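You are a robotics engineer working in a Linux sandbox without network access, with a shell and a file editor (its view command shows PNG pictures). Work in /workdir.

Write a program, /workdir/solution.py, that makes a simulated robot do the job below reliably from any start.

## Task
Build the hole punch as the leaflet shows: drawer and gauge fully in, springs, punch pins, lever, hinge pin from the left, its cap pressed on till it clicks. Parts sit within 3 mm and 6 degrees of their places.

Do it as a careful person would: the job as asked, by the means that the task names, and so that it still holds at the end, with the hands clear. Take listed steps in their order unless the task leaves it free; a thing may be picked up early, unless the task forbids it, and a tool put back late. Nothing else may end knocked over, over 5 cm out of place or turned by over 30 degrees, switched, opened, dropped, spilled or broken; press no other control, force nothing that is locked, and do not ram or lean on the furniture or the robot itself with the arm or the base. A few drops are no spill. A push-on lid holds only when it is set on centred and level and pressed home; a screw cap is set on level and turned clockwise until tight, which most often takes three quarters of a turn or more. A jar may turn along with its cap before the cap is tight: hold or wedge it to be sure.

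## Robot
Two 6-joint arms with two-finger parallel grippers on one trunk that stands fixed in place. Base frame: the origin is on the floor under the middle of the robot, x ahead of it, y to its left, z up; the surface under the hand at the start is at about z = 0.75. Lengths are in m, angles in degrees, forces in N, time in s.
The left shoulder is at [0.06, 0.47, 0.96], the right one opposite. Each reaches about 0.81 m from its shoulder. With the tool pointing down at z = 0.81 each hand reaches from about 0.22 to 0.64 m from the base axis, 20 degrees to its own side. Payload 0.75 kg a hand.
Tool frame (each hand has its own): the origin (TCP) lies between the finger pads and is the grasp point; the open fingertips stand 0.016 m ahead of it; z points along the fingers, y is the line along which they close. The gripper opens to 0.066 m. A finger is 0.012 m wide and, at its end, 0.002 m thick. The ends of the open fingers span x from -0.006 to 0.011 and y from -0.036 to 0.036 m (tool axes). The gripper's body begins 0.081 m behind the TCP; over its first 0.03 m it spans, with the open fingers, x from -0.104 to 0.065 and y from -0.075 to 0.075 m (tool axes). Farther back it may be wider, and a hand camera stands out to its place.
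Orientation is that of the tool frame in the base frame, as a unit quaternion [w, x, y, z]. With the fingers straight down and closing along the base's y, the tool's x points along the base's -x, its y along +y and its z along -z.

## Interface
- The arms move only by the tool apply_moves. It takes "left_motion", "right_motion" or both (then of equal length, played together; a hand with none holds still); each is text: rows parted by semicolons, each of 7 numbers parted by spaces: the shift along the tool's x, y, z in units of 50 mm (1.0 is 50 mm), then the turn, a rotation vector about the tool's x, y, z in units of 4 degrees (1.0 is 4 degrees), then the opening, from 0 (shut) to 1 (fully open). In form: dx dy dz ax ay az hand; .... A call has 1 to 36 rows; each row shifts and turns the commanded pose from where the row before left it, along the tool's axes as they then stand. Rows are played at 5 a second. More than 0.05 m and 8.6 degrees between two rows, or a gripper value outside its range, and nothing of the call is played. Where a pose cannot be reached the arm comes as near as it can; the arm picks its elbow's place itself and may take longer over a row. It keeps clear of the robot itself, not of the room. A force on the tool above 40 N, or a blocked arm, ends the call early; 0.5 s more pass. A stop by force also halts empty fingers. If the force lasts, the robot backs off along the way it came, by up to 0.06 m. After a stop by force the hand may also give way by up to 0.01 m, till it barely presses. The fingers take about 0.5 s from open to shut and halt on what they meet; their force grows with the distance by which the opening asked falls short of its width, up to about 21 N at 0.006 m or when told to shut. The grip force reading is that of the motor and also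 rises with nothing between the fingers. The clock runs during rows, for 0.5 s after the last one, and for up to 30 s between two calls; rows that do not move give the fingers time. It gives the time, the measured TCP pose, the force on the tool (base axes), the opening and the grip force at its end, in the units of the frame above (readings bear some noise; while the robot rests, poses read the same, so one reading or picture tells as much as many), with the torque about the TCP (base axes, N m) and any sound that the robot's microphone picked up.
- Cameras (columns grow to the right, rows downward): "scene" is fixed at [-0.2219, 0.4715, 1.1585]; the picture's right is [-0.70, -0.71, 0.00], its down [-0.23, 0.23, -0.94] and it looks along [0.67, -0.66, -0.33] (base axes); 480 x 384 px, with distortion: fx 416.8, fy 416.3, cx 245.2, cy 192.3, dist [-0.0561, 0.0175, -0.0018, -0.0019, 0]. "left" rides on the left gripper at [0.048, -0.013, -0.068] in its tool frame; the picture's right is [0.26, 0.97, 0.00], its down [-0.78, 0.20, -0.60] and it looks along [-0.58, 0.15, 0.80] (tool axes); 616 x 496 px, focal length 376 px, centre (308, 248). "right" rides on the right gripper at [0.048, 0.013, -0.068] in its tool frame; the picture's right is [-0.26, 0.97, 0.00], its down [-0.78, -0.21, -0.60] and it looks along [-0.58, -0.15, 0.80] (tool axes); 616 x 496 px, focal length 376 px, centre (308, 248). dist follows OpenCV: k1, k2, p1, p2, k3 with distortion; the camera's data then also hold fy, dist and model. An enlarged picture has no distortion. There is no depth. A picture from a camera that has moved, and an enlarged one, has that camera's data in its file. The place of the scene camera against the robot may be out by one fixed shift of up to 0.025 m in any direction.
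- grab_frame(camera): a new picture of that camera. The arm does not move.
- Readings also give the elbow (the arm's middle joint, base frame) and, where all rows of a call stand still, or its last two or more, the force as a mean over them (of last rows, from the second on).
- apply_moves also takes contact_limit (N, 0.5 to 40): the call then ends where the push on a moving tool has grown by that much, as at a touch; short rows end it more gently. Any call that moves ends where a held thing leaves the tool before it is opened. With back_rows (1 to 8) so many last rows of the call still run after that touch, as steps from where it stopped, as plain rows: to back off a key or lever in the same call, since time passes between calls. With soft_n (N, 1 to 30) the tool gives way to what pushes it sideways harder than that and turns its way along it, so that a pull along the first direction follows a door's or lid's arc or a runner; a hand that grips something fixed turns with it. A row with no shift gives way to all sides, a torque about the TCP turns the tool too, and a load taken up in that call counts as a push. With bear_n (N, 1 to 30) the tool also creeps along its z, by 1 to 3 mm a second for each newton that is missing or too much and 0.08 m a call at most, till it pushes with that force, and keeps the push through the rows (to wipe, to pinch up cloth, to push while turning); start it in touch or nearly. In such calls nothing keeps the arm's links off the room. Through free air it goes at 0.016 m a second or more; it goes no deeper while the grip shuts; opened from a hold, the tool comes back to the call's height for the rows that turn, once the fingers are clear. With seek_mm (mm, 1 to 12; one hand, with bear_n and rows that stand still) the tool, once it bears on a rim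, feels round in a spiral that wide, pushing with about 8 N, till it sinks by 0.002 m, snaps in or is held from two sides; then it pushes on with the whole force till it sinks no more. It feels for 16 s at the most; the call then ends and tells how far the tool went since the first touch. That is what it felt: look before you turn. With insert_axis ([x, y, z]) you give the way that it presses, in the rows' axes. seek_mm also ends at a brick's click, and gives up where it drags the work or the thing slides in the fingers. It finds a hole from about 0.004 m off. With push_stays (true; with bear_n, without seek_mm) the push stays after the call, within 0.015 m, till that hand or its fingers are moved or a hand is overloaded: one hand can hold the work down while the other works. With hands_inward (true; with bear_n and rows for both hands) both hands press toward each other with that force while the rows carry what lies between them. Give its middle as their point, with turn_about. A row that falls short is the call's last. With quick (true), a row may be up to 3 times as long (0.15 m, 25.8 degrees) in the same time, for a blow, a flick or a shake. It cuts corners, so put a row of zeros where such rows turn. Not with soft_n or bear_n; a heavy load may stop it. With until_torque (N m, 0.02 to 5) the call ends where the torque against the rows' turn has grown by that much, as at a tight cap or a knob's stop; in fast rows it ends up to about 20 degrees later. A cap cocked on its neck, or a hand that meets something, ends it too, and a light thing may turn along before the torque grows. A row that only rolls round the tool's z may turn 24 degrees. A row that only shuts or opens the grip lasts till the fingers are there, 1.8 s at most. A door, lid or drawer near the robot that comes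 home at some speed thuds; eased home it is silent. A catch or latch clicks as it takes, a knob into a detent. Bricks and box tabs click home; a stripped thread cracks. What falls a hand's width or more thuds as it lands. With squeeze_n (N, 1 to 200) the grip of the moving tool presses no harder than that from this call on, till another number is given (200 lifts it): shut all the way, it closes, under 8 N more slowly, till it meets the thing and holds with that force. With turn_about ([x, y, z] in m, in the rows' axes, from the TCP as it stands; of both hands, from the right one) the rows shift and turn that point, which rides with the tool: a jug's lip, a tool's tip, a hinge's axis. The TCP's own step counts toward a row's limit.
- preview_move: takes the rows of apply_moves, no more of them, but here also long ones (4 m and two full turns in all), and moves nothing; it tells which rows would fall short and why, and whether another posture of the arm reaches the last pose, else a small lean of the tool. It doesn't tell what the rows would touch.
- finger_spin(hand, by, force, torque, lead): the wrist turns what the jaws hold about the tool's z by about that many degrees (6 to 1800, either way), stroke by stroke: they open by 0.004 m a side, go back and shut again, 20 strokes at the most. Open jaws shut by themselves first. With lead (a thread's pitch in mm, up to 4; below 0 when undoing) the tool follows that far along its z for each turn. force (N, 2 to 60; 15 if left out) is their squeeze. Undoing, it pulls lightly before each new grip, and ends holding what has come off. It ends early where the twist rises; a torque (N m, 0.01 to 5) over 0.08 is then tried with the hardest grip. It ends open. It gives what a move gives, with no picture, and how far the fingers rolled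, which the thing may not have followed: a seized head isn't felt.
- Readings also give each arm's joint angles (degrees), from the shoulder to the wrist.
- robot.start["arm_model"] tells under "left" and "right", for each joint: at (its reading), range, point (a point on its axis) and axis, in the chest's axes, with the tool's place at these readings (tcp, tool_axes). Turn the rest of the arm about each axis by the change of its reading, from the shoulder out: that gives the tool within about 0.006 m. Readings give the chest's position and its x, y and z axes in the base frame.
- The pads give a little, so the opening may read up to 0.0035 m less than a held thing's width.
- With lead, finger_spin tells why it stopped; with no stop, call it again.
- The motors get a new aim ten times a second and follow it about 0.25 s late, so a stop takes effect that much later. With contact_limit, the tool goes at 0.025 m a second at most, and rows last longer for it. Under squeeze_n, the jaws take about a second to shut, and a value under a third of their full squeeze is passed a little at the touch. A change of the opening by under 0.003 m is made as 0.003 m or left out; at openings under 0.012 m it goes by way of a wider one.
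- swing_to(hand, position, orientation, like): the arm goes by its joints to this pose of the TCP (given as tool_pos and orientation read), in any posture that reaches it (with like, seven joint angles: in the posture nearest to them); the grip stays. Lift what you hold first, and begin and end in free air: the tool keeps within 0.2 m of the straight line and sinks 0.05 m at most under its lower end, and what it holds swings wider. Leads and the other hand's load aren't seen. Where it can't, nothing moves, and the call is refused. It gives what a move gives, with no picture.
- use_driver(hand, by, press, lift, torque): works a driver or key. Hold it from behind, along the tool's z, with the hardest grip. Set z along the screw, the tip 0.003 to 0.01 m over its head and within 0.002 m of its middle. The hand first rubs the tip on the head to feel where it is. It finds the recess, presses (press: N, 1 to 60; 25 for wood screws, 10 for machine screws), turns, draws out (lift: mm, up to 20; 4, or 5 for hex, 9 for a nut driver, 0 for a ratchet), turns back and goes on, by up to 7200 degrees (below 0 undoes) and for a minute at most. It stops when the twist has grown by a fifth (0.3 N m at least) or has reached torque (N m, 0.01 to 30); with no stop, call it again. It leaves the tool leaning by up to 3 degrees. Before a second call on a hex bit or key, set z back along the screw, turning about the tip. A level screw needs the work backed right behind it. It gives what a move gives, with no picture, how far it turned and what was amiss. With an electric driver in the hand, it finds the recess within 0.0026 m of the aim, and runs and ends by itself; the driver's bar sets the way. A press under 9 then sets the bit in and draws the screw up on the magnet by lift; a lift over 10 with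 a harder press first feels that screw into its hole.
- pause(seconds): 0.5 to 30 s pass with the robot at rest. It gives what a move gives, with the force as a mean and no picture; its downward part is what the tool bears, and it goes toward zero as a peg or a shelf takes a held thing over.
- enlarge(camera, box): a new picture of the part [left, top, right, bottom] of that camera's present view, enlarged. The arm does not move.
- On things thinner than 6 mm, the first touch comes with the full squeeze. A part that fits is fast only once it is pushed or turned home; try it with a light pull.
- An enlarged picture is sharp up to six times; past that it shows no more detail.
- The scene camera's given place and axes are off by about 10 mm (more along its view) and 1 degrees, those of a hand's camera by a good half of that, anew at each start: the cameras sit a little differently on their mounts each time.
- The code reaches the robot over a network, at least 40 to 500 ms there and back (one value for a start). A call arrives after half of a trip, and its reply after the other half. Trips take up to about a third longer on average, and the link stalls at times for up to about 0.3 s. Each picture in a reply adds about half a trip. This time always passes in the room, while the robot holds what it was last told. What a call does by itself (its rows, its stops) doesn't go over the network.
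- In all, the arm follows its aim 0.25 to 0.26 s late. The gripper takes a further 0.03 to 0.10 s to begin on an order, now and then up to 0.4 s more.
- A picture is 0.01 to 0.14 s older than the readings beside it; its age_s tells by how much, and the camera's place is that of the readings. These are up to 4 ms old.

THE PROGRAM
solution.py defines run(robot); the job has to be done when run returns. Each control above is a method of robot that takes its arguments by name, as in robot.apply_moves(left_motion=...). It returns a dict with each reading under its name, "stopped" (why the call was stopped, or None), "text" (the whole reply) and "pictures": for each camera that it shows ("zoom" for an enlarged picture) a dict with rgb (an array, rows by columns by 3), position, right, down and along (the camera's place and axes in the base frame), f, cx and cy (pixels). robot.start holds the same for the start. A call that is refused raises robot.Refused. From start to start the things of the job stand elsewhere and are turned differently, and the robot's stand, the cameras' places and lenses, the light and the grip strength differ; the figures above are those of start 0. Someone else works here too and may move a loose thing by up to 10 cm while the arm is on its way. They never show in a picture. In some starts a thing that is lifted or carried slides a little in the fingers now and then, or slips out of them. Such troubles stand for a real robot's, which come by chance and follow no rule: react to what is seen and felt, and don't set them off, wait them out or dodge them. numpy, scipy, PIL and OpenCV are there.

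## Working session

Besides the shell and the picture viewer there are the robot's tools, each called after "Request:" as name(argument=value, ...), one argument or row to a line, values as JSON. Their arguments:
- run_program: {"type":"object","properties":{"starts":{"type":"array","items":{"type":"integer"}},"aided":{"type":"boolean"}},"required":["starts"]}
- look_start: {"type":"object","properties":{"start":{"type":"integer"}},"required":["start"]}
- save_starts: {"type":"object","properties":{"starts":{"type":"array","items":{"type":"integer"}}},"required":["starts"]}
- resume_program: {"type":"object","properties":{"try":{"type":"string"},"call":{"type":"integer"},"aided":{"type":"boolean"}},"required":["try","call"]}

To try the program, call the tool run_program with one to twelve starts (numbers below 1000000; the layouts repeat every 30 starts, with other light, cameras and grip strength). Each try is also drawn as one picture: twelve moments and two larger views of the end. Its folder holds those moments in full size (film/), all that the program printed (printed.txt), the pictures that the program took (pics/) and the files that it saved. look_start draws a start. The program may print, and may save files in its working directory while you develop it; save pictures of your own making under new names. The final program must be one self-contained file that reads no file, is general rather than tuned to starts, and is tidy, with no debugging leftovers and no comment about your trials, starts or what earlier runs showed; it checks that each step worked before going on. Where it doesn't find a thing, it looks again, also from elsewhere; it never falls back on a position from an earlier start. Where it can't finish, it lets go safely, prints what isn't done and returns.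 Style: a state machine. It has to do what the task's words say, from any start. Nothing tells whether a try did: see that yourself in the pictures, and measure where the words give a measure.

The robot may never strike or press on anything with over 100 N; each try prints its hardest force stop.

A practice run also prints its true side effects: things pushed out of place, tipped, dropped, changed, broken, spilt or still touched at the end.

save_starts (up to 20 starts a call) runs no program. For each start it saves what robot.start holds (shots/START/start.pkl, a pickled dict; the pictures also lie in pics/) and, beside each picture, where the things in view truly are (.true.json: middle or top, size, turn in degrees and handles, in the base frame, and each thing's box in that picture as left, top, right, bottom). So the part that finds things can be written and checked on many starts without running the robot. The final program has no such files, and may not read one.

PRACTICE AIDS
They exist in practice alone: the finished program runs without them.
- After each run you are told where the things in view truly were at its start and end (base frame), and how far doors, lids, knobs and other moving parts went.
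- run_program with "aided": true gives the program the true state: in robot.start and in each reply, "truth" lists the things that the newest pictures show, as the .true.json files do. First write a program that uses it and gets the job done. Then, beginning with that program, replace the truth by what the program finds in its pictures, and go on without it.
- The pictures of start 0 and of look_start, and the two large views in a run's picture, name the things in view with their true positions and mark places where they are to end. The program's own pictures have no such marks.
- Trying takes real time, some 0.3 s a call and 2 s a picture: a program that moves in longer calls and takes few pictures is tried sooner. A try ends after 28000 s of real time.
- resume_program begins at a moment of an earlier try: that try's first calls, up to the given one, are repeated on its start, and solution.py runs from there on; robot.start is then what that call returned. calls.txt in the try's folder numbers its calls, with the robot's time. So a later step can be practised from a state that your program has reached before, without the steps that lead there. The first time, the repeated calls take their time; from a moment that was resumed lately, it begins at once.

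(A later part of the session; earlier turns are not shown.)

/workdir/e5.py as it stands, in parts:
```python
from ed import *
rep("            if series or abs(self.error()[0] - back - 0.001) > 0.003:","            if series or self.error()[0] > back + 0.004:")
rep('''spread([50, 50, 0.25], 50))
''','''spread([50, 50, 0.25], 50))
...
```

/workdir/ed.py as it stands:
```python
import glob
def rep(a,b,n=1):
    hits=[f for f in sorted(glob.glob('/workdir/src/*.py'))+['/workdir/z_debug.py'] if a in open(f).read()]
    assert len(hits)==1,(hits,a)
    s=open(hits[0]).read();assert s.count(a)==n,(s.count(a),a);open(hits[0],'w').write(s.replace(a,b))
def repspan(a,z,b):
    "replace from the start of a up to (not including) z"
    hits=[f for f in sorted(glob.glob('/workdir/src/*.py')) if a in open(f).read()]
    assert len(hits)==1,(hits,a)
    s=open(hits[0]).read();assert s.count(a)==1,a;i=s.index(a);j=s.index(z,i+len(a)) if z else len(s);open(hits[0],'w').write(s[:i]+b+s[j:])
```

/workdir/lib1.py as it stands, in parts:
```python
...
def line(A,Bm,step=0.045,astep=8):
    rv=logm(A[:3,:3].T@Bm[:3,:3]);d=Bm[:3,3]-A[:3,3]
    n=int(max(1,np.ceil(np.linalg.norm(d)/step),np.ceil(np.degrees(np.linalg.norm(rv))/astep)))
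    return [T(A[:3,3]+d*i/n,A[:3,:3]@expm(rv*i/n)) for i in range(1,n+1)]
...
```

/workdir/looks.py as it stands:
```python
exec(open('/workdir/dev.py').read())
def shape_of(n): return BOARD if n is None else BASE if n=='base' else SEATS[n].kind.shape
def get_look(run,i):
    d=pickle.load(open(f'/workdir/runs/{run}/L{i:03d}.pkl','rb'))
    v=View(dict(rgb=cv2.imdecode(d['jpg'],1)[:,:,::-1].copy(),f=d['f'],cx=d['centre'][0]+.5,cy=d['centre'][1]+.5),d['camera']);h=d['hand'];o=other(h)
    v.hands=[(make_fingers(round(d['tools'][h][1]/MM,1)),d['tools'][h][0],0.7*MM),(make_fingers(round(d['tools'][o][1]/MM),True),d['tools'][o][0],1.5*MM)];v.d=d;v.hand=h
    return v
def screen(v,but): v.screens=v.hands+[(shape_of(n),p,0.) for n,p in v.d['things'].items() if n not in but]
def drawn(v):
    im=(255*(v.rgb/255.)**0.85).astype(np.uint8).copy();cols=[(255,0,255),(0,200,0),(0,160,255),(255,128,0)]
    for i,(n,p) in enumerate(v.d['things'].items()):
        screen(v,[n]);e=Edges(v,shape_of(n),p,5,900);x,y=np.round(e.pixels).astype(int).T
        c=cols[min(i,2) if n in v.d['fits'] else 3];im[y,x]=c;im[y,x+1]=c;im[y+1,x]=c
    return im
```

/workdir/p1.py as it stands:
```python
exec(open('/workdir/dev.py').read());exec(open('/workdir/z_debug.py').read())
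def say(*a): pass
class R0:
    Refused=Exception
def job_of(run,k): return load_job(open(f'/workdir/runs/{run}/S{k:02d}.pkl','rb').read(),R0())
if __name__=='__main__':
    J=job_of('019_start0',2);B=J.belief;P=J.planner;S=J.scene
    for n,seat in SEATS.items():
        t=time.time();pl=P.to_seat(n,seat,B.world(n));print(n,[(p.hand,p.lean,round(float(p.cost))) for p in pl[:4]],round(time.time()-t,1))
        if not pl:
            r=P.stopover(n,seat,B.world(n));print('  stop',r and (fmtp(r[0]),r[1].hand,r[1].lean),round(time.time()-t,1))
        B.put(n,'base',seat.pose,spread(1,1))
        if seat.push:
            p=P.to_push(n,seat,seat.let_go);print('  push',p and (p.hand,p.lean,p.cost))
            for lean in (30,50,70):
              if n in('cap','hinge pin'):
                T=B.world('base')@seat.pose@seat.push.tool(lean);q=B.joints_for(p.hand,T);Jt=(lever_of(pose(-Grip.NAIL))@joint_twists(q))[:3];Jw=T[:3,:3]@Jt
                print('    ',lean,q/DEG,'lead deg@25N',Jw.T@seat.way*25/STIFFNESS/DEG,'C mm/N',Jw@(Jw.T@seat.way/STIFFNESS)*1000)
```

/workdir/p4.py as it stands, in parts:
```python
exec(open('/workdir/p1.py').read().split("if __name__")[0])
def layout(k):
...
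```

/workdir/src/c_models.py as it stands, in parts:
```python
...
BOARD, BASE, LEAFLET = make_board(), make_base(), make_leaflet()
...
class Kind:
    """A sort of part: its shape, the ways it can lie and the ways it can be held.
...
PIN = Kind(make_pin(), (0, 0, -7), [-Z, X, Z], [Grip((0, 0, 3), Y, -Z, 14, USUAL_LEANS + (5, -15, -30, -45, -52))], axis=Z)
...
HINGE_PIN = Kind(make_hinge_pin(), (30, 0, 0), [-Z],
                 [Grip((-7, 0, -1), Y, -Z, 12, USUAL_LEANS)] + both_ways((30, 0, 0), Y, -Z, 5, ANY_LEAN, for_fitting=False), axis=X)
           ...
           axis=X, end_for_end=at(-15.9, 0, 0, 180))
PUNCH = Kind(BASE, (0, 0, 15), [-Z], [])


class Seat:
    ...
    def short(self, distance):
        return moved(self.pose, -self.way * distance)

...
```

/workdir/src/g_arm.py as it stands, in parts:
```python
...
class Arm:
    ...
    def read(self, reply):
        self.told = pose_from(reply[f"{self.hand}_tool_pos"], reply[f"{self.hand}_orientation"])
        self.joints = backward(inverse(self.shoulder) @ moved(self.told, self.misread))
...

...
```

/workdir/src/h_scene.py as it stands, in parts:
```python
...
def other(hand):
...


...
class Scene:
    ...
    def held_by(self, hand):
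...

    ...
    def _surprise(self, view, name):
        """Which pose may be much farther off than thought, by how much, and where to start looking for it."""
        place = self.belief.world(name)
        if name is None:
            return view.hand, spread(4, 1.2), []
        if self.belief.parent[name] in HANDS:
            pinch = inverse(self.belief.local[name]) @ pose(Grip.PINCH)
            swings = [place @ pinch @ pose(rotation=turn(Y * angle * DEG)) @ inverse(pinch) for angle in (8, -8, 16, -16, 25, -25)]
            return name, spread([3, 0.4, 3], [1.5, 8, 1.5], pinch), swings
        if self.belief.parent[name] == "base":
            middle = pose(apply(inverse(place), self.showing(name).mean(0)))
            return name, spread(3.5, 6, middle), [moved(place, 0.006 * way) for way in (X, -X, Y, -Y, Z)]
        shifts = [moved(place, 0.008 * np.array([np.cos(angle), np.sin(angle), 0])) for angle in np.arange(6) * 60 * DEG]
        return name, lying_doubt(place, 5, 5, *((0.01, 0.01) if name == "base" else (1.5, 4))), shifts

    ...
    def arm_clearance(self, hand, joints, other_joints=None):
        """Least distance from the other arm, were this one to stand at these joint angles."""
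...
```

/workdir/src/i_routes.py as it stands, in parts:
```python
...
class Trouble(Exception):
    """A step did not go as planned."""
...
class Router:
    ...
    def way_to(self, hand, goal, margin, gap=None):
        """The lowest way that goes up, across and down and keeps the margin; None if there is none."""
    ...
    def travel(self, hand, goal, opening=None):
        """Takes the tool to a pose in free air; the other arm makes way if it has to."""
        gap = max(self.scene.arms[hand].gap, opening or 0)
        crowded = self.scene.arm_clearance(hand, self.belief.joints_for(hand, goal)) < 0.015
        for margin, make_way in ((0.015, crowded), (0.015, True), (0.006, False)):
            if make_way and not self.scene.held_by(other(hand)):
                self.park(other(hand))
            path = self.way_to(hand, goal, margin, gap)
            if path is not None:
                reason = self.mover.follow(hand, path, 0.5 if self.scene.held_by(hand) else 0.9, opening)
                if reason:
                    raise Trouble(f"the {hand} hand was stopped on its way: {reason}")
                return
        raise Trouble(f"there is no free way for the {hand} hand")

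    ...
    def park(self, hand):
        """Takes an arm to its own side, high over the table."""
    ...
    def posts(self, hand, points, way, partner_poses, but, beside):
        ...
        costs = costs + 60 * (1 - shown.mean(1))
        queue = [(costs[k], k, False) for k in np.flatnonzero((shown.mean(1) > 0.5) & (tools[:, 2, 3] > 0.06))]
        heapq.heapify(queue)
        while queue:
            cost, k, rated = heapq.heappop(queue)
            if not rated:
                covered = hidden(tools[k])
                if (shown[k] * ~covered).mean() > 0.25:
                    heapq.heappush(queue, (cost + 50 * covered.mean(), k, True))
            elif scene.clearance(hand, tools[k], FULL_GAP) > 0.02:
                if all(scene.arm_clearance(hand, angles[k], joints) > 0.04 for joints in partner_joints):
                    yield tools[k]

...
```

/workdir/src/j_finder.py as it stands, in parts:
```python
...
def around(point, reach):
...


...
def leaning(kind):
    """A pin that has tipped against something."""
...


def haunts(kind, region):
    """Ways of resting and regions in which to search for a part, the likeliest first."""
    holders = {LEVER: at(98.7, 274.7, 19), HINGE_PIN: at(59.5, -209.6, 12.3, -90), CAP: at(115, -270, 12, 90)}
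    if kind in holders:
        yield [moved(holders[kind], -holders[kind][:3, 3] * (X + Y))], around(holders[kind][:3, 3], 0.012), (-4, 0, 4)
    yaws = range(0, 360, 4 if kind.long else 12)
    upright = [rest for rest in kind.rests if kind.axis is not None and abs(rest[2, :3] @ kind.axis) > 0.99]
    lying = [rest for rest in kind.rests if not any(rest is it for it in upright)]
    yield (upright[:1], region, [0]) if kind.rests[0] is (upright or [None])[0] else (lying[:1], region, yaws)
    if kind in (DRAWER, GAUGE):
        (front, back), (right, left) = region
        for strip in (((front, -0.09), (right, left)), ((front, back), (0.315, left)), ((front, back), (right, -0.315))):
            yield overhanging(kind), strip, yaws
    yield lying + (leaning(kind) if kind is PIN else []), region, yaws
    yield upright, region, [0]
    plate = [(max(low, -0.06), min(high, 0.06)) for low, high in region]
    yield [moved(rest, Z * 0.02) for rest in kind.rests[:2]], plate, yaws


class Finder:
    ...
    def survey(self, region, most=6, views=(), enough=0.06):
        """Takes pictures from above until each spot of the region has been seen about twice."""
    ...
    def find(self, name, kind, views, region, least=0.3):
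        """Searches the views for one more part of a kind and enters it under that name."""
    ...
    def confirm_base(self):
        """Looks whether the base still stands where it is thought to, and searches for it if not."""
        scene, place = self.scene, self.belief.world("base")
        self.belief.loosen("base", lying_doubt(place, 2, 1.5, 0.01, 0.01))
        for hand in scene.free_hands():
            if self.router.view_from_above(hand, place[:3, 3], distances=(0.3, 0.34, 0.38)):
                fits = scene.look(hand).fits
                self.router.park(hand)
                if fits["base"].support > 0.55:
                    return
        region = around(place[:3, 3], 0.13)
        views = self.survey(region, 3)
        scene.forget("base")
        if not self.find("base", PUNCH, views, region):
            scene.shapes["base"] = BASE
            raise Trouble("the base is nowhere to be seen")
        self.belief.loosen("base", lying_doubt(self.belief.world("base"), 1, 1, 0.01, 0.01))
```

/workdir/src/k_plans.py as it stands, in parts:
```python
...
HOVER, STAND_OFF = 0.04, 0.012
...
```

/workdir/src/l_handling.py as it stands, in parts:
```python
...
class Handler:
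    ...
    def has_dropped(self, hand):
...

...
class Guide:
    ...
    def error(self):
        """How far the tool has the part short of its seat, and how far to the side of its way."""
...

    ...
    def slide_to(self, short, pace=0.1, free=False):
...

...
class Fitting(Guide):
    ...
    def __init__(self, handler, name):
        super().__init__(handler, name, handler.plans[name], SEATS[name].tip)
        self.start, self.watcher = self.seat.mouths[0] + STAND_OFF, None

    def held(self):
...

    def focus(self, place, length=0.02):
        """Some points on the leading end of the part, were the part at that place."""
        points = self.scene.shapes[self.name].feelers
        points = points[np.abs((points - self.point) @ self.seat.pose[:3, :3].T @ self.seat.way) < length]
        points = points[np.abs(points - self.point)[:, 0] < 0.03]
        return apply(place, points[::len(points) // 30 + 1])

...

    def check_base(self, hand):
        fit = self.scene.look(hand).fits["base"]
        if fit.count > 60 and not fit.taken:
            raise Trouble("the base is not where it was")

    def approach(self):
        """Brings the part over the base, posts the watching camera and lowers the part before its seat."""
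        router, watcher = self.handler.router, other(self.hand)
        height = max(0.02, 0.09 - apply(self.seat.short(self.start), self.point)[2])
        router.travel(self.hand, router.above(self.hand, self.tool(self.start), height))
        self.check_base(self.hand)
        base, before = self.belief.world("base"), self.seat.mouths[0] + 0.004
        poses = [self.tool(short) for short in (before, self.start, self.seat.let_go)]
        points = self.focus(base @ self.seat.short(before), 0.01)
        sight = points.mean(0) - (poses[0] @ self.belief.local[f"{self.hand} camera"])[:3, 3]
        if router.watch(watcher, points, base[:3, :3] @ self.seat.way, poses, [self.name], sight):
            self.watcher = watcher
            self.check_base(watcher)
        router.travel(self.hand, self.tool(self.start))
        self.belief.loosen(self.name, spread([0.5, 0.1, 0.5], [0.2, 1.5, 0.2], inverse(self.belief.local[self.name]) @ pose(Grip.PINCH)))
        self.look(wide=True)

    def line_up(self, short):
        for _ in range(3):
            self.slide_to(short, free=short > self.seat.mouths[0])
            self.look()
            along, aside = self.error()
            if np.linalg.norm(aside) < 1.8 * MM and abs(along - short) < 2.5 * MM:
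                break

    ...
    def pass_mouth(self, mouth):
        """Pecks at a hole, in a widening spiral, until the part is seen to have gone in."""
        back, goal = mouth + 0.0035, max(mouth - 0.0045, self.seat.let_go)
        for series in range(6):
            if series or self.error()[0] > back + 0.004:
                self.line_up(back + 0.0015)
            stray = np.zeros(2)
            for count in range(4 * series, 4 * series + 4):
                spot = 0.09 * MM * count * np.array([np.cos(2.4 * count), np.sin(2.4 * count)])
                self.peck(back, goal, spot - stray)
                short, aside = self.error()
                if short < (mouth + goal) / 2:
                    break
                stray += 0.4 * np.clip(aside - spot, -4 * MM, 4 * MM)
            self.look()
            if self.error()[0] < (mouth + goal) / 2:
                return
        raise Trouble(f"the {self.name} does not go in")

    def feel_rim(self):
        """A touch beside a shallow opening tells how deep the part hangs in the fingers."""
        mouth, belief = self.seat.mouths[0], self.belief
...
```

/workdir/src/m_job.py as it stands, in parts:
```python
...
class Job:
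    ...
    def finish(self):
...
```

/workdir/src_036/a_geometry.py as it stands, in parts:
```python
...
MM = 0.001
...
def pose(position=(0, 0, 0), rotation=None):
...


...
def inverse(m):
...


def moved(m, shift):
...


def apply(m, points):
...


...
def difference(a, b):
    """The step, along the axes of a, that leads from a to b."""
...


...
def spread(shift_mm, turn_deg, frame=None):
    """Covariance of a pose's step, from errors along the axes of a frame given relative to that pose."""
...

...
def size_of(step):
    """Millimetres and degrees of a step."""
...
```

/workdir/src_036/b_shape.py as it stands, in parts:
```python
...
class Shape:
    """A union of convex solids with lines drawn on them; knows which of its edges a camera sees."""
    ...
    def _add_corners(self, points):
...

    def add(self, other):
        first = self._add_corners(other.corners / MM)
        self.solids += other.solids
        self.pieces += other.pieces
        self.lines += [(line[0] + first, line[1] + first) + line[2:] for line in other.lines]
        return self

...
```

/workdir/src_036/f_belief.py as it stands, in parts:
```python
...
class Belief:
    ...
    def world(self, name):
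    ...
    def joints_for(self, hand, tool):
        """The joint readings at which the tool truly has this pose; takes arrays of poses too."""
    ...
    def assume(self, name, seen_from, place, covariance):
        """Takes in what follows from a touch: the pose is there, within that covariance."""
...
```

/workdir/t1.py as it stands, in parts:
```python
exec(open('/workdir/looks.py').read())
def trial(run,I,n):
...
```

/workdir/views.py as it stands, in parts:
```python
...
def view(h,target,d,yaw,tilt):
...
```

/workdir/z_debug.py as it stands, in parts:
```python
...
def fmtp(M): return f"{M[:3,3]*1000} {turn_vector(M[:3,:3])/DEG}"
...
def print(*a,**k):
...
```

```bash
cd /workdir; cat > e6.py <<'EOF'
from ed import *
# composite base
rep('''    def add(self, other):
        first = self._add_corners(other.corners / MM)
        self.solids += other.solids
        self.pieces += other.pieces
        self.lines += [(line[0] + first, line[1] + first) + line[2:] for line in other.lines]
''','''    def add(self, other, place=np.eye(4)):
        first, rotation = self._add_corners(apply(place, other.corners) / MM), place[:3, :3]
        self.solids += [planes @ inverse(place) for planes in other.solids]
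        self.pieces += [apply(place, corners) for corners in other.pieces]
        self.lines += [(i + first, j + first, rotation @ n1, rotation @ n2, *rest) for i, j, n1, n2, *rest in other.lines]
''')
rep('''PUNCH = Kind(BASE, (0, 0, 15), [-Z], [])
''','')
repspan('''        region = around(place[:3, 3], 0.13)
''',None,'''        self._find_base(around(place[:3, 3], 0.13))

    def _find_base(self, region):
        """Searches for the base together with the parts that are on it."""
        scene, views = self.scene, self.survey(region, 3)
        members = {name: shape for name, shape in scene.shapes.items() if name and "base" in (name, self.belief.parent[name])}
        whole = Shape()
        for name, shape in members.items():
            whole.add(shape, inverse(self.belief.world("base")) @ self.belief.world(name))
            del scene.shapes[name]
        kind = Kind(whole.finish(1.0), (0, 0, 15), [], [])
        kind.rests = [np.eye(4)]
        found = self.find("base", kind, views, region)
        scene.shapes.update(members)
        if not found:
            raise Trouble("the base is nowhere to be seen")
''')
rep('''    yield lying + (leaning(kind) if kind is PIN else []), region, yaws
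    yield upright, region, [0]
    plate = [(max(low, -0.06), min(high, 0.06)) for low, high in region]
    yield [moved(rest, Z * 0.02) for rest in kind.rests[:2]], plate, yaws
''','''    if kind.grips:
        yield lying + (leaning(kind) if kind is PIN else []), region, yaws
        yield upright, region, [0]
        plate = [(max(low, -0.06), min(high, 0.06)) for low, high in region]
        yield [moved(rest, Z * 0.02) for rest in kind.rests[:2]], plate, yaws
''')
rep("spread([3, 0.4, 3], [1.5, 8, 1.5], pinch)","spread([3, 0.4, 3], [0.7, 8, 0.7], pinch)")
# travel by way of the parking place
repspan('''        for margin, make_way in ((0.015, crowded)''','''            path = self.way_to(hand, goal, margin, gap)''','''        for margin, parked in ((0.015, [other(hand)] * crowded), (0.015, [other(hand)]), (0.006, []), (0.006, [hand])):
            for idle in parked:
                if not self.scene.held_by(idle):
                    self.park(idle)
''')
rep("crowded = self.scene.arm_clearance(hand, self.belief.joints_for(hand, goal)) < 0.015","crowded = bool(self.scene.arm_clearance(hand, self.belief.joints_for(hand, goal)) < 0.015)")
rep("cost + 50 * covered.mean()","cost + 80 * covered.mean()")
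repspan('''    def focus(self, place, length=0.02):''','''    def check_base(''','''    def threshold(self):
        """The point of the part that is at the first opening, or its tip as long as that is outside."""
        return self.point - self.seat.way @ self.seat.pose[:3, :3] * max(0, self.seat.mouths[0] - self.error()[0])

    def focus(self, place, point, length=0.02):
        """Some points of the part round one point of it, were the part at that place."""
        points = self.scene.shapes[self.name].feelers
        points = points[np.abs((points - point) @ self.seat.pose[:3, :3].T @ self.seat.way) < length]
        points = points[np.abs(points - point)[:, 0] < 0.03]
        return apply(place, points[::len(points) // 30 + 1])

    def look(self, wide=False):
        """Measures part and base with the watching camera and the own one."""
        if self.handler.has_dropped(self.hand):
            raise Trouble(f"the {self.name} has left the fingers")
        scene, views = self.scene, []
        for hand in filter(None, (self.watcher, self.hand)):
            blind = hand == self.hand and self.seat.kind is HINGE_PIN
            if wide or blind:
                views.append(scene.look(hand, [self.name]))
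            if not blind:
                views.append(scene.look(hand, [self.name], self.focus(self.belief.world(self.name), self.threshold()), 0.024))
        for name in ("base", self.name):
            fits = [view.fits[name] for view in views if view.fits[name].count > 60]
            if fits and not any(fit.taken for fit in fits):
                raise Trouble(f"the {name} is not as it should be")
        if self.base is not None and size_of(difference(self.base, self.belief.world("base")))[0] > 7:
            raise Trouble(f"the {self.name} pushes the base along")
        if self.guided:
            self.note_guided()

    def note_guided(self):
        """Where the part runs through its opening, it is in line."""
        point, place = self.threshold(), self.belief.world(self.name)
        base = self.belief.world("base")
        away = apply(inverse(base) @ place, point) - apply(self.seat.pose, point)
        errors = spread(0.4 + 50 * np.abs(self.seat.way), 50, pose(point, (inverse(place) @ base)[:3, :3]))
        self.belief.assume(self.name, "base", moved(place, -base[:3, :3] @ (self.sideways @ away @ self.sideways)), errors)

''')
rep('''        self.start, self.watcher = self.seat.mouths[0] + STAND_OFF, None
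''','''        self.start = self.seat.mouths[0] + STAND_OFF
        self.watcher, self.base, self.guided = None, None, False
''')
rep('''        points = self.focus(base @ self.seat.short(before), 0.01)
''','''        points = np.vstack([self.focus(base @ moved(self.seat.short(before), 0.004 * side), self.point, 0.01)
                            for side in (*self.sideways, *-self.sideways)])[::3]
''')
rep('''        self.look(wide=True)

    def line_up(self, short):
        for _ in range(3):
''','''        self.look(wide=True)
        self.base = self.belief.world("base")

    def line_up(self, short):
        for stage in np.arange(self.error()[0] - 0.018, short + 0.015, -0.025):
            self.slide_to(stage)
            self.look()
        for _ in range(3):
''')
rep('''            if self.error()[0] < (mouth + goal) / 2:
                return
''','''            if self.error()[0] < (mouth + goal) / 2:
                self.guided = self.seat.push is not None
                if self.guided:
                    self.note_guided()
                return
''')
rep('''            if series or self.error()[0] > back + 0.004:
''','''            self.guided = self.guided and back + 0.003 < self.seat.mouths[0] - 0.002 * bool(series) or self.guided and not series
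            if series or self.error()[0] > back + 0.004:
''')
rep('''            self.guided = self.guided and back + 0.003 < self.seat.mouths[0] - 0.002 * bool(series) or self.guided and not series
''','')
rep('''        if self.guided:
            self.note_guided()

    def note_guided''','''        self.note_guided()

    def note_guided''')
rep('''                self.guided = self.seat.push is not None
                if self.guided:
                    self.note_guided()
                return''','''                self.guided = self.seat.push is not None
                self.note_guided()
                return''')
rep('''        point, place = self.threshold(), self.belief.world(self.name)
        base = self.belief.world("base")
''','''        if not self.guided or self.error()[0] > self.seat.mouths[0] - 0.002:
            return
        point, place, base = self.threshold(), self.belief.world(self.name), self.belief.world("base")
''')
EOF
python3 e6.py; cat > t2.py <<'EOF'
exec(open('/workdir/p1.py').read().split("if __name__")[0])
_l=open('/workdir/looks.py').read();exec(_l[_l.index('def shape_of'):])
J=job_of('037_start57',48);V=[get_look('037_start57',i) for i in (232,233,234)]
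J.finder.survey=lambda *a:V
t=time.time();J.finder._find_base(around(np.zeros(3),.13));print(fmtp(J.belief.world('base')),J.finder.merit,time.time()-t,list(J.scene.shapes))
J=job_of('037_start46',49);print(J.state,J.name)
EOF
python3 t2.py
```

```text
[  8.27 -39.01   0.15] [0.07 0.25 1.09] 1.2570757 7.209331274032593 [None, 'hinge pin', 'cap', 'base', 'drawer', 'right pin', 'left pin', 'lever', 'gauge', 'left spring', 'right spring']
insert cap
```

```bash
cd /workdir; ls; wc -l src/*; cat mk.sh; cat z_debug.py src/z_debug.py 2>/dev/null | head -150
```

```text
an10.py
an11.py
an12.py
an13.py
an14.py
an15.py
an16.py
an2.py
an3.py
an4.py
an5.py
an6.py
an7.py
an8.py
an9.py
ba0.py
base.pkl
cams0.pkl
cams6.pkl
dev.py
e1.py
e10.py
e11.py
e12.py
e13.py
e2.py
e3.py
e4.py
e5.py
e6.py
e7.py
e8.py
e9.py
ed.py
f1.py
f10.py
f2.py
f3.py
f4.py
f5.py
f6.py
f7.py
f8.py
f9.py
fit1.pkl
fit2.pkl
fit3.pkl
fit4.pkl
lever.pkl
lib0.py
lib1.py
lint.py
looks.py
mk.sh
mont.py
o.sh
p1.py
p2.py
p3.py
p4.py
p4a.txt
p4a2.txt
p4b.txt
p5.py
p5a.txt
p6.py
p7.py
pics
pm.py
pm2.py
q1.py
r1.py
r2.py
r3.py
r4.py
r5.py
r6.py
refit.py
res.sh
runs
s1.py
s2.py
s3.py
shots
show.py
solution.py
src
src_036
src_old
start0
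t1.py
t2.py
t_a.py
t_job.py
t_survey.py
tab.py
tab.txt
tab2.py
v1.py
v2.py
views.py
x1.py
x2.py
x3.py
x4.py
z_debug.py
   125 src/a_geometry.py
   156 src/b_shape.py
   223 src/c_models.py
   259 src/d_vision.py
    68 src/e_kinematics.py
    99 src/f_belief.py
   171 src/g_arm.py
   233 src/h_scene.py
   163 src/i_routes.py
   159 src/j_finder.py
   119 src/k_plans.py
   381 src/l_handling.py
   220 src/m_job.py
  2376 total
#!/bin/bash
cd /workdir; if [ -z "$1" ]; then cat src/[a-y]_*.py | grep -v "#DBG" > solution.py; else cat src/[a-y]_*.py "$@" > solution.py; fi; python3 -c "exec(open('/workdir/solution.py').read())"


import pickle,time,os,copy,traceback,io,base64,zlib
np.set_printoptions(precision=2,suppress=True,linewidth=220)
U=np.r_[[1000]*3,[57.3]*3];DBG=dict(n=0,calls=0,t0=time.process_time(),k=0);RESUME=None;LIMIT=3
def say(*a):
    print(f"[{DBG['calls']}]",*a,file=open('out.txt','a'))
def track(M,r,*a,**k):
    for h in a[0]:
        A=M.arms[h];q=A.aim-sag_and_friction(A.joints)[0];T=forward(A.joints);d=difference(forward(q),T)
        print(DBG['calls'],h[0],len(a[0][h]),(A.joints/DEG).round().astype(int),'res',(A.joints-q)/DEG,'mm',(T[:3,3]-forward(q)[:3,3])*1000,'F',A.force,file=open('track.txt','a'))
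def _wrap(cls,name,after):
    f=getattr(cls,name)
    def g(self,*a,**k):
        r=f(self,*a,**k);after(self,r,*a,**k);return r
    setattr(cls,name,g)
class _Counting:
    def __init__(s,r): s.r=r;s.start=r.start;s.Refused=r.Refused
    def __getattr__(s,n):
        def call(**k):
            try: o=getattr(s.r,n)(**k)
            except s.r.Refused as e: say('REFUSED',n,str(e)[:200]);raise
            DBG['calls']+=1;DBG['t']=o.get('time_s',DBG.get('t'))
            if o.get('stopped'): say('STOPPED',o['stopped'])
            for line in o['text'].split('\n') if n not in('enlarge','grab_frame') else []:
                if line.strip() and not line.startswith(('left_','right_','chest','time_s','left joints','right joints')): say('TEXT',line[:300])
            return o
        return call
def _looked(S,v,hand,*a,**k):
    DBG['n']+=1
    d=dict(jpg=cv2.imencode('.jpg',v.rgb[:,:,::-1],[1,96])[1],f=v.f,centre=v.centre,camera=v.camera,hand=hand,things={n:S.belief.world(n) for n in S.shapes},fits=list(v.fits),
           tools={h:(S.belief.world(h),S.arms[h].gap+0.002*(S.held_by(h) is not None)) for h in HANDS})
    pickle.dump(d,open(f"L{DBG['n']:03d}.pkl",'wb'))
    say(f"L{DBG['n']}",hand,f"z{v.f/376:.1f}",' '.join(f"{n or 'board'}:{f.support:.2f}/{f.count}{'' if f.taken else '!'}{f.note}" for n,f in v.fits.items() if f.count))
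_wrap(Scene,'look',_looked);_wrap(Mover,'play',track)
_measure=Scene.measure
def measure(S,v,n):
    c=v.hand+' camera';r0=inverse(S.belief.world(c))@S.belief.world(n);f=_measure(S,v,n);r1=inverse(S.belief.world(c))@S.belief.world(n)
    m=S.shapes[n].middle if n else apply(inverse(r0),[0,0,0.15]);f.note=f"({np.linalg.norm(apply(r1,m)-apply(r0,m))*1000:.1f},{size_of(difference(r0,r1))[1]:.1f}d)";return f
Scene.measure=measure
def fmtp(M): return f"{M[:3,3]*1000} {turn_vector(M[:3,:3])/DEG}"
_wrap(Finder,'find',lambda F,r,n,*a,**k:say('find',n,r and fmtp(F.belief.world(n)),'merit',getattr(F,'merit',0),f"cpu {time.process_time()-DBG['t0']:.0f}"))
_wrap(Scene,'find_fingers',lambda S,r,h:say('fingers',h,r,difference(S.arms[h].mount,S.belief.local[h+' camera'])*U))
_wrap(Scene,'find_board',lambda S,r,h:say('board',h,r))
_wrap(Planner,'stopover',lambda P,r,n,*a:say('stopover',n,r and (fmtp(r[0]),r[1].hand,r[1].lean)))
_wrap(Handler,'pick',lambda H,r,n,p:say('picked',n,p.hand,p.lean,'gap',round(H.scene.arms[p.hand].gap*1000,1),'slip',difference(inverse(p.hold),H.belief.local[n])*U))
_wrap(Router,'watch',lambda R,r,h,*a:say('watch',h,r,R.belief.world(h+' camera')[:3,3]*1000))
def _fit(tag):
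    def f(F,r,*a,**k):
        al,si=F.error();ex=()
        if tag=='look':
            ex=('base',F.belief.world('base')[:2,3]*1000,round(yaw_of(F.belief.world('base')[:3,0]),1))
            if isinstance(F,Pushing): ex+=('play',difference(np.eye(4),F.belief.local[F.hand])*U)
        say('  ',type(F).__name__[0],F.hand[0],tag,*((round(a[tag=='peck']*1000,1),) if tag!='look' else ()),f'short {al*1000:.1f} aside',np.round(si*1000,1),'rot',np.round(difference(F.tool(al),F.belief.world(F.hand))[3:]*57.3,1),'F',F.scene.arms[F.hand].force,*ex)
    return f
for n in('look','peck'): _wrap(Fitting,n,_fit(n))
_wrap(Guide,'slide_to',_fit('slide'));_wrap(Pushing,'look',_fit('look'))
_wrap(Pushing,'aims_toward',lambda F,r,f:say('   force',F.hand,f))
_wrap(Fitting,'feel_rim',lambda F,r:say('   rim done',np.round(F.error()[0]*1000,1),np.round(F.error()[1]*1000,1)))
_wrap(Scene,'prefers',lambda S,r,v,n,*a:say('prefers',n,r))
def _checked(J,r):
    s=SEATS[J.name];say('check',J.name,r,np.array(s.misfit(J.belief.local[J.name],s.mark))*[1000,1000,1],fmtp(inverse(s.pose)@J.belief.local[J.name]),'base',fmtp(J.belief.world('base')))
_wrap(Job,'check',_checked)
_wrap(Handler,'examine',lambda H,r,n:say('examine',n,r,np.array(SEATS[n].misfit(H.belief.local[n],SEATS[n].mark))*[1000,1000,1]))
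_wrap(Pushing,'push_home',lambda F,r,b:say('pushed',F.name,F.hand,F.plan.lean,round(F.error()[0]*1000,1),'base',fmtp(F.belief.world('base'))))
_print=print
def print(*a,**k):
    if 'file' not in k: say('PRINT',*a)
    _print(*a,**k)
def _statics():
    d={}
    for k,v in list(globals().items()):
        if isinstance(v,(type,Shape,Kind)) and not k.startswith('_'): d[k]=v
    for k,s in SEATS.items():
        d['seat',k]=s;d['shape',k]=s.kind.shape
        for i,g in enumerate(s.kind.grips+[s.push]):
            if g: d['grip',k,i]=g
    return d
def dump_job(job):
    ids={id(v):k for k,v in _statics().items()};ids[id(job.scene.robot)]='robot'
    for v in job.scene.lenses.values(): v.rgb=v.smooth=None;v.hands=[]
    class P(pickle.Pickler):
        def persistent_id(s,o): return ids.get(id(o))
    b=io.BytesIO();P(b).dump((job,{k:DBG[k] for k in('n','calls','k')}));return b.getvalue()
def load_job(data,robot):
    job=_load_job(data,robot);job.scene.__dict__.setdefault('lost_at',collections.defaultdict(list));return job
def _load_job(data,robot):
    d=_statics();d['robot']=robot
    class P(pickle.Unpickler):
        def persistent_load(s,k): return d[k]
    job,dbg=P(io.BytesIO(data)).load();DBG.update(dbg);return job
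_step=Job.step
def step(J):
    if sum(J.setbacks.values())>LIMIT or time.process_time()-DBG['t0']>900: J.state='end';say('DEV STOP');return
    DBG['k']+=1;open(f"S{DBG['k']:02d}.pkl",'wb').write(dump_job(J))
    say(f"==== S{DBG['k']:02d}",J.state,J.name,J.plan and (J.plan.hand,J.plan.lean),f"cpu {time.process_time()-DBG['t0']:.0f} t {DBG.get('t')}");_step(J)
Job.step=step
def run(robot):
    robot=_Counting(robot)
    try:
        J=load_job(zlib.decompress(base64.b64decode(RESUME)),robot) if RESUME else Job(robot)
        if RESUME:
            DBG['k']-=1
            if 'left_tool_pos' in robot.start:
                J.mover.take(robot.start)
                for A in J.mover.arms.values():
                    if A.gap>A.opening+0.004 and not J.scene.held_by(A.hand) or A.gap<A.opening-0.004: A.opening=A.gap
            for h in HANDS: J.mover.anchor(h)
        go(J)
    except Exception: say(traceback.format_exc());print(traceback.format_exc()[-300:])
def go(J): J.run();say('END',f"cpu {time.process_time()-DBG['t0']:.0f} t {DBG.get('t')}")
```

```bash
cd /workdir; sed -i 's/LIMIT=3/LIMIT=6/' z_debug.py; ./mk.sh z_debug.py; cat src/a_geometry.py src/b_shape.py
```

```text
"""Builds the hole punch with two arms, guided by the hand cameras.

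Every thing is described by a small solid model. Its edges are fitted to the pictures, which gives
the pose of the cameras over the parts board and the pose of each part, lying or held.
Poses are 4 x 4 matrices in metres; the models are written in millimetres.
"""
import collections
import functools
import heapq
import itertools

import cv2
import numpy as np
from scipy.spatial import ConvexHull
from scipy.spatial.transform import Rotation

MM = 0.001
DEG = np.pi / 180
X, Y, Z = np.eye(3)
HANDS = ("left", "right")


# ---------------------------------------------------------------- geometry

def unit(v):
    v = np.asarray(v, float)
    return v / (np.linalg.norm(v, axis=-1, keepdims=True) + 1e-12)


def skew(v):
    return np.array([[0, -v[2], v[1]], [v[2], 0, -v[0]], [-v[1], v[0], 0]])


def turn(vector):
    """Rotation matrix of a rotation vector."""
    angle = np.sqrt(np.dot(vector, vector))
    k = skew(vector)
    if angle < 1e-9:
        return np.eye(3) + k
    return np.eye(3) + np.sin(angle) / angle * k + (1 - np.cos(angle)) / angle ** 2 * k @ k


def turn_vector(rotation):
    return cv2.Rodrigues(np.ascontiguousarray(rotation))[0].ravel() if np.trace(rotation) < 2.99 else 0.5 * np.array(
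        [rotation[2, 1] - rotation[1, 2], rotation[0, 2] - rotation[2, 0], rotation[1, 0] - rotation[0, 1]])


def turn_onto(a, b):
    """The shortest rotation that takes direction a to direction b."""
    axis = np.cross(a, b)
    return turn(unit(axis) * np.arctan2(np.linalg.norm(axis), np.dot(a, b)))


def pose(position=(0, 0, 0), rotation=None):
    m = np.eye(4)
    m[:3, 3] = position
    if rotation is not None:
        m[:3, :3] = rotation
    return m


def at(x=0.0, y=0.0, z=0.0, yaw=0.0):
    """A pose from millimetres and a turn about z in degrees."""
    return pose(np.array([x, y, z]) * MM, turn(Z * yaw * DEG))


def inverse(m):
    return pose(-m[:3, :3].T @ m[:3, 3], m[:3, :3].T)


def moved(m, shift):
    return pose(m[:3, 3] + shift, m[:3, :3])


def apply(m, points):
    return np.asarray(points) @ m[:3, :3].T + m[:3, 3]


def stepped(m, step):
    """The pose after a shift and a turn along its own axes."""
    return m @ pose(step[:3], turn(step[3:]))


def turned_about(m, point, rotation):
    return pose(point + rotation @ (m[:3, 3] - point), rotation @ m[:3, :3])


def difference(a, b):
    """The step, along the axes of a, that leads from a to b."""
    d = inverse(a) @ b
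    return np.r_[d[:3, 3], turn_vector(d[:3, :3])]


def between(a, b, share):
    return stepped(a, difference(a, b) * share)


def spread(shift_mm, turn_deg, frame=None):
    """Covariance of a pose's step, from errors along the axes of a frame given relative to that pose."""
    sigma = np.r_[np.ones(3) * shift_mm * MM, np.ones(3) * turn_deg * DEG]
    lever = np.eye(6) if frame is None else lever_of(frame)
    return lever @ np.diag(sigma ** 2) @ lever.T


def lever_of(frame):
    """Turns a small step along a frame's own axes into the same motion along the outer axes."""
    lever = np.zeros((6, 6))
    lever[:3, :3] = lever[3:, 3:] = frame[:3, :3]
    lever[:3, 3:] = skew(frame[:3, 3]) @ frame[:3, :3]
    return lever


def size_of(step):
    """Millimetres and degrees of a step."""
    return np.linalg.norm(step[:3]) / MM, np.linalg.norm(step[3:]) / DEG


def yaw_of(direction):
    return np.arctan2(direction[1], direction[0]) / DEG


def angle_between(a, b):
    return np.arccos(np.clip(unit(a) @ unit(b), -1, 1)) / DEG


# ---------------------------------------------------------------- solid models

def circle(radius, centre=(0, 0), sides=24, phase=0.5):
    angles = (np.arange(sides) + phase) * 2 * np.pi / sides
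    return np.c_[np.cos(angles), np.sin(angles)] * radius + centre


def octagon(across_flats):
    return circle(across_flats / 2 / np.cos(np.pi / 8), sides=8)


def rectangle(a, b):
    return np.array([[a[0], b[0]], [a[1], b[0]], [a[1], b[1]], [a[0], b[1]]], float)


def layer(outline, level, axis=2):
    """A flat outline placed at a level along an axis."""
    return np.insert(np.asarray(outline, float), axis, level, axis=1)


class Shape:
    """A union of convex solids with lines drawn on them; knows which of its edges a camera sees."""

    def __init__(self):
        self.corners = np.zeros((0, 3))
        self.solids, self.pieces, self.lines = [], [], []
        self.sketches = {}

    def _add_corners(self, points):
        first = len(self.corners)
        self.corners = np.vstack([self.corners, np.asarray(points, float) * MM])
        return first

    def solid(self, points, bevel=0.0, edges=True, creases=True):
        first = self._add_corners(points)
        hull = ConvexHull(self.corners[first:])
        planes = hull.equations
        self.pieces.append(hull.points)
        self.solids.append(planes[np.unique(planes.round(5), axis=0, return_index=True)[1]])
        for face, others in enumerate(hull.neighbors if edges else []):
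            for k, other in enumerate(others):
                bend = planes[face, :3] @ planes[other, :3]
                if other > face and bend < 0.9999:
                    i, j = np.delete(hull.simplices[face], k) + first
                    crease = creases and bend < 0.9
                    self.lines.append((i, j, planes[face, :3], planes[other, :3], bevel * MM * (bend < 0.9), crease, False))
        return self

    def prism(self, outline, span, axis=2, **options):
        return self.solid(np.vstack([layer(outline, level, axis) for level in span]), **options)

    def box(self, x, y, z, **options):
        return self.prism(rectangle(sorted(x), sorted(y)), z, **options)

    def lathe(self, profile, centre=(0, 0), axis=2, sides=24, **options):
        """A convex round solid from pairs of level and radius."""
        return self.solid(np.vstack([layer(circle(r, centre, sides), level, axis) for level, r in profile]), **options)

    def draw(self, outline, level, axis=2, facing=1):
        """A closed line on a face, such as the mouth of a hole."""
        first, count = self._add_corners(layer(outline, level, axis)), len(outline)
        normal = np.eye(3)[axis] * facing
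        self.lines += [(first + k, first + (k + 1) % count, normal, normal, 0.0, True, True) for k in range(count)]
        return self

    def add(self, other, place=np.eye(4)):
        first, rotation = self._add_corners(apply(place, other.corners) / MM), place[:3, :3]
        self.solids += [planes @ inverse(place) for planes in other.solids]
        self.pieces += [apply(place, corners) for corners in other.pieces]
        self.lines += [(i + first, j + first, rotation @ n1, rotation @ n2, *rest) for i, j, n1, n2, *rest in other.lines]
        return self

    def finish(self, spacing=0.5):
        """Samples the edges and drops those that lie within the body or on a flat seam."""
        self.planes = np.vstack(self.solids)
        self.first_plane = np.cumsum([0] + [len(s) for s in self.solids[:-1]])
        self.spacing = spacing * MM
        self.middle = (self.corners.min(0) + self.corners.max(0)) / 2
        self.radius = np.linalg.norm(self.corners - self.middle, axis=1).max()
        i, j, n1, n2, bevel, crease, drawn = (np.array(column) for column in zip(*self.lines))
        run = self.corners[j] - self.corners[i]
        counts = np.maximum(1, np.round(np.linalg.norm(run, axis=1) / self.spacing)).astype(int)
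        line = np.repeat(np.arange(len(i)), counts)
        share = np.concatenate([(np.arange(n) + 0.5) / n for n in counts])
        point = self.corners[i][line] + run[line] * share[:, None]
        n1, n2, bevel, crease, drawn = n1[line], n2[line], bevel[line], crease[line], drawn[line]
        cosine = (n1 * n2).sum(1, keepdims=True)
        along1, along2 = unit(n1 * cosine - n2), unit(n2 * cosine - n1)
        open1 = self.distance(point + (n1 * 0.05 + along1 * 0.1) * MM) > 0
        open2 = self.distance(point + (n2 * 0.05 + along2 * 0.1) * MM) > 0
        free = self.distance(point + unit(n1 + n2) * 0.1 * MM) > 0
        convex = open1 & open2 & free
        hollow = (open1 ^ open2) & ~free & crease & ~drawn
        n1, n2 = (np.where((hollow & open2)[:, None], -n1, n1), np.where((hollow & open1)[:, None], -n2, n2))
        keep = convex | hollow | (drawn & free)
        self.line, self.share, self.ends = line[keep], share[keep], np.c_[i, j]
        self.point, self.tangent, self.n1, self.n2 = point[keep], unit(run)[line][keep], n1[keep], n2[keep]
        self.bevel, self.crease, self.flat = (bevel * convex)[keep], crease[keep], (hollow | drawn)[keep]
        self.rank = (np.arange(len(self.point)) * 0.6180339887) % 1
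        self.feelers = point[np.unique(np.round(point / (4 * MM)), axis=0, return_index=True)[1]]
        return self

    def distance(self, points):
        """About how far the points are from the body; below zero inside it."""
        heights = points @ self.planes[:, :3].T + self.planes[:, 3]
        return np.maximum.reduceat(heights, self.first_plane, axis=1).min(1)

    def hides(self, eye, points, swell=0.0):
        """Tells for each point whether the body lies between it and the eye."""
        start = (self.planes[:, :3] @ eye + self.planes[:, 3] - swell).astype(np.float32)
        rate = ((points - eye) @ self.planes[:, :3].T).astype(np.float32)
        rate[np.abs(rate) < 1e-9] = 1e-9
        crossing = -start / rate
        enter = np.maximum.reduceat(np.where(rate < 0, crossing, 0), self.first_plane, axis=1)
        leave = np.minimum.reduceat(np.where(rate > 0, crossing, 1), self.first_plane, axis=1)
        return (enter < leave).any(1)

    def edges_facing(self, eye):
        """Indices and places of the edge samples that face the eye, and which of them are outlines."""
        sight = unit(eye - self.point)
        front1, front2 = (self.n1 * sight).sum(1), (self.n2 * sight).sum(1)
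        outline = (front1 * front2 < 0) & ~self.flat
        index = np.flatnonzero(outline | (self.crease & (front1 > 0.08) & (front2 > 0.08)))
        middle = unit(self.n1[index] + self.n2[index])
        side = unit(np.cross(self.tangent[index], sight[index]))
        side *= np.sign((side * middle).sum(1))[:, None]
        outward = np.where(outline[index, None], side, middle)
        inset = middle / (middle * self.n1[index]).sum(1, keepdims=True)
        place = self.point[index] + self.bevel[index, None] * (outward - inset)
        return index, place, self.point[index] + middle * 0.15 * MM, outline[index]



    def sketch(self, eye):
        """A few edge points, with their directions, as they show from about that side."""
        key = tuple(np.round(unit(eye - self.middle) * 5).astype(int))
        if key not in self.sketches:
            index, points, probes, outline = self.edges_facing(eye)
            length = np.linalg.norm(np.cross(self.tangent[index], unit(eye - points)), axis=1) * (0.3 + 0.7 * outline)
            order = np.argsort(self.rank[index] / (length + 1e-6))[:600]
            order = order[~self.hides(eye, probes[order])][:int(np.clip(self.radius / MM, 40, 150))]
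            self.sketches[key] = points[order], self.tangent[index[order]]
        return self.sketches[key]

    def gap_to(self, other, relative, within=0.03):
        """The least distance to another shape, whose pose is given in this one's frame."""
        gap = within
        for a, b, m in ((self, other, relative), (other, self, inverse(relative))):
            if np.linalg.norm(apply(m, b.middle) - a.middle) < a.radius + b.radius + within:
                points = apply(m, b.feelers)
                points = points[((points > a.corners.min(0) - within) & (points < a.corners.max(0) + within)).all(1)]
                if len(points):
                    gap = min(gap, a.distance(points).min())
        return gap
```

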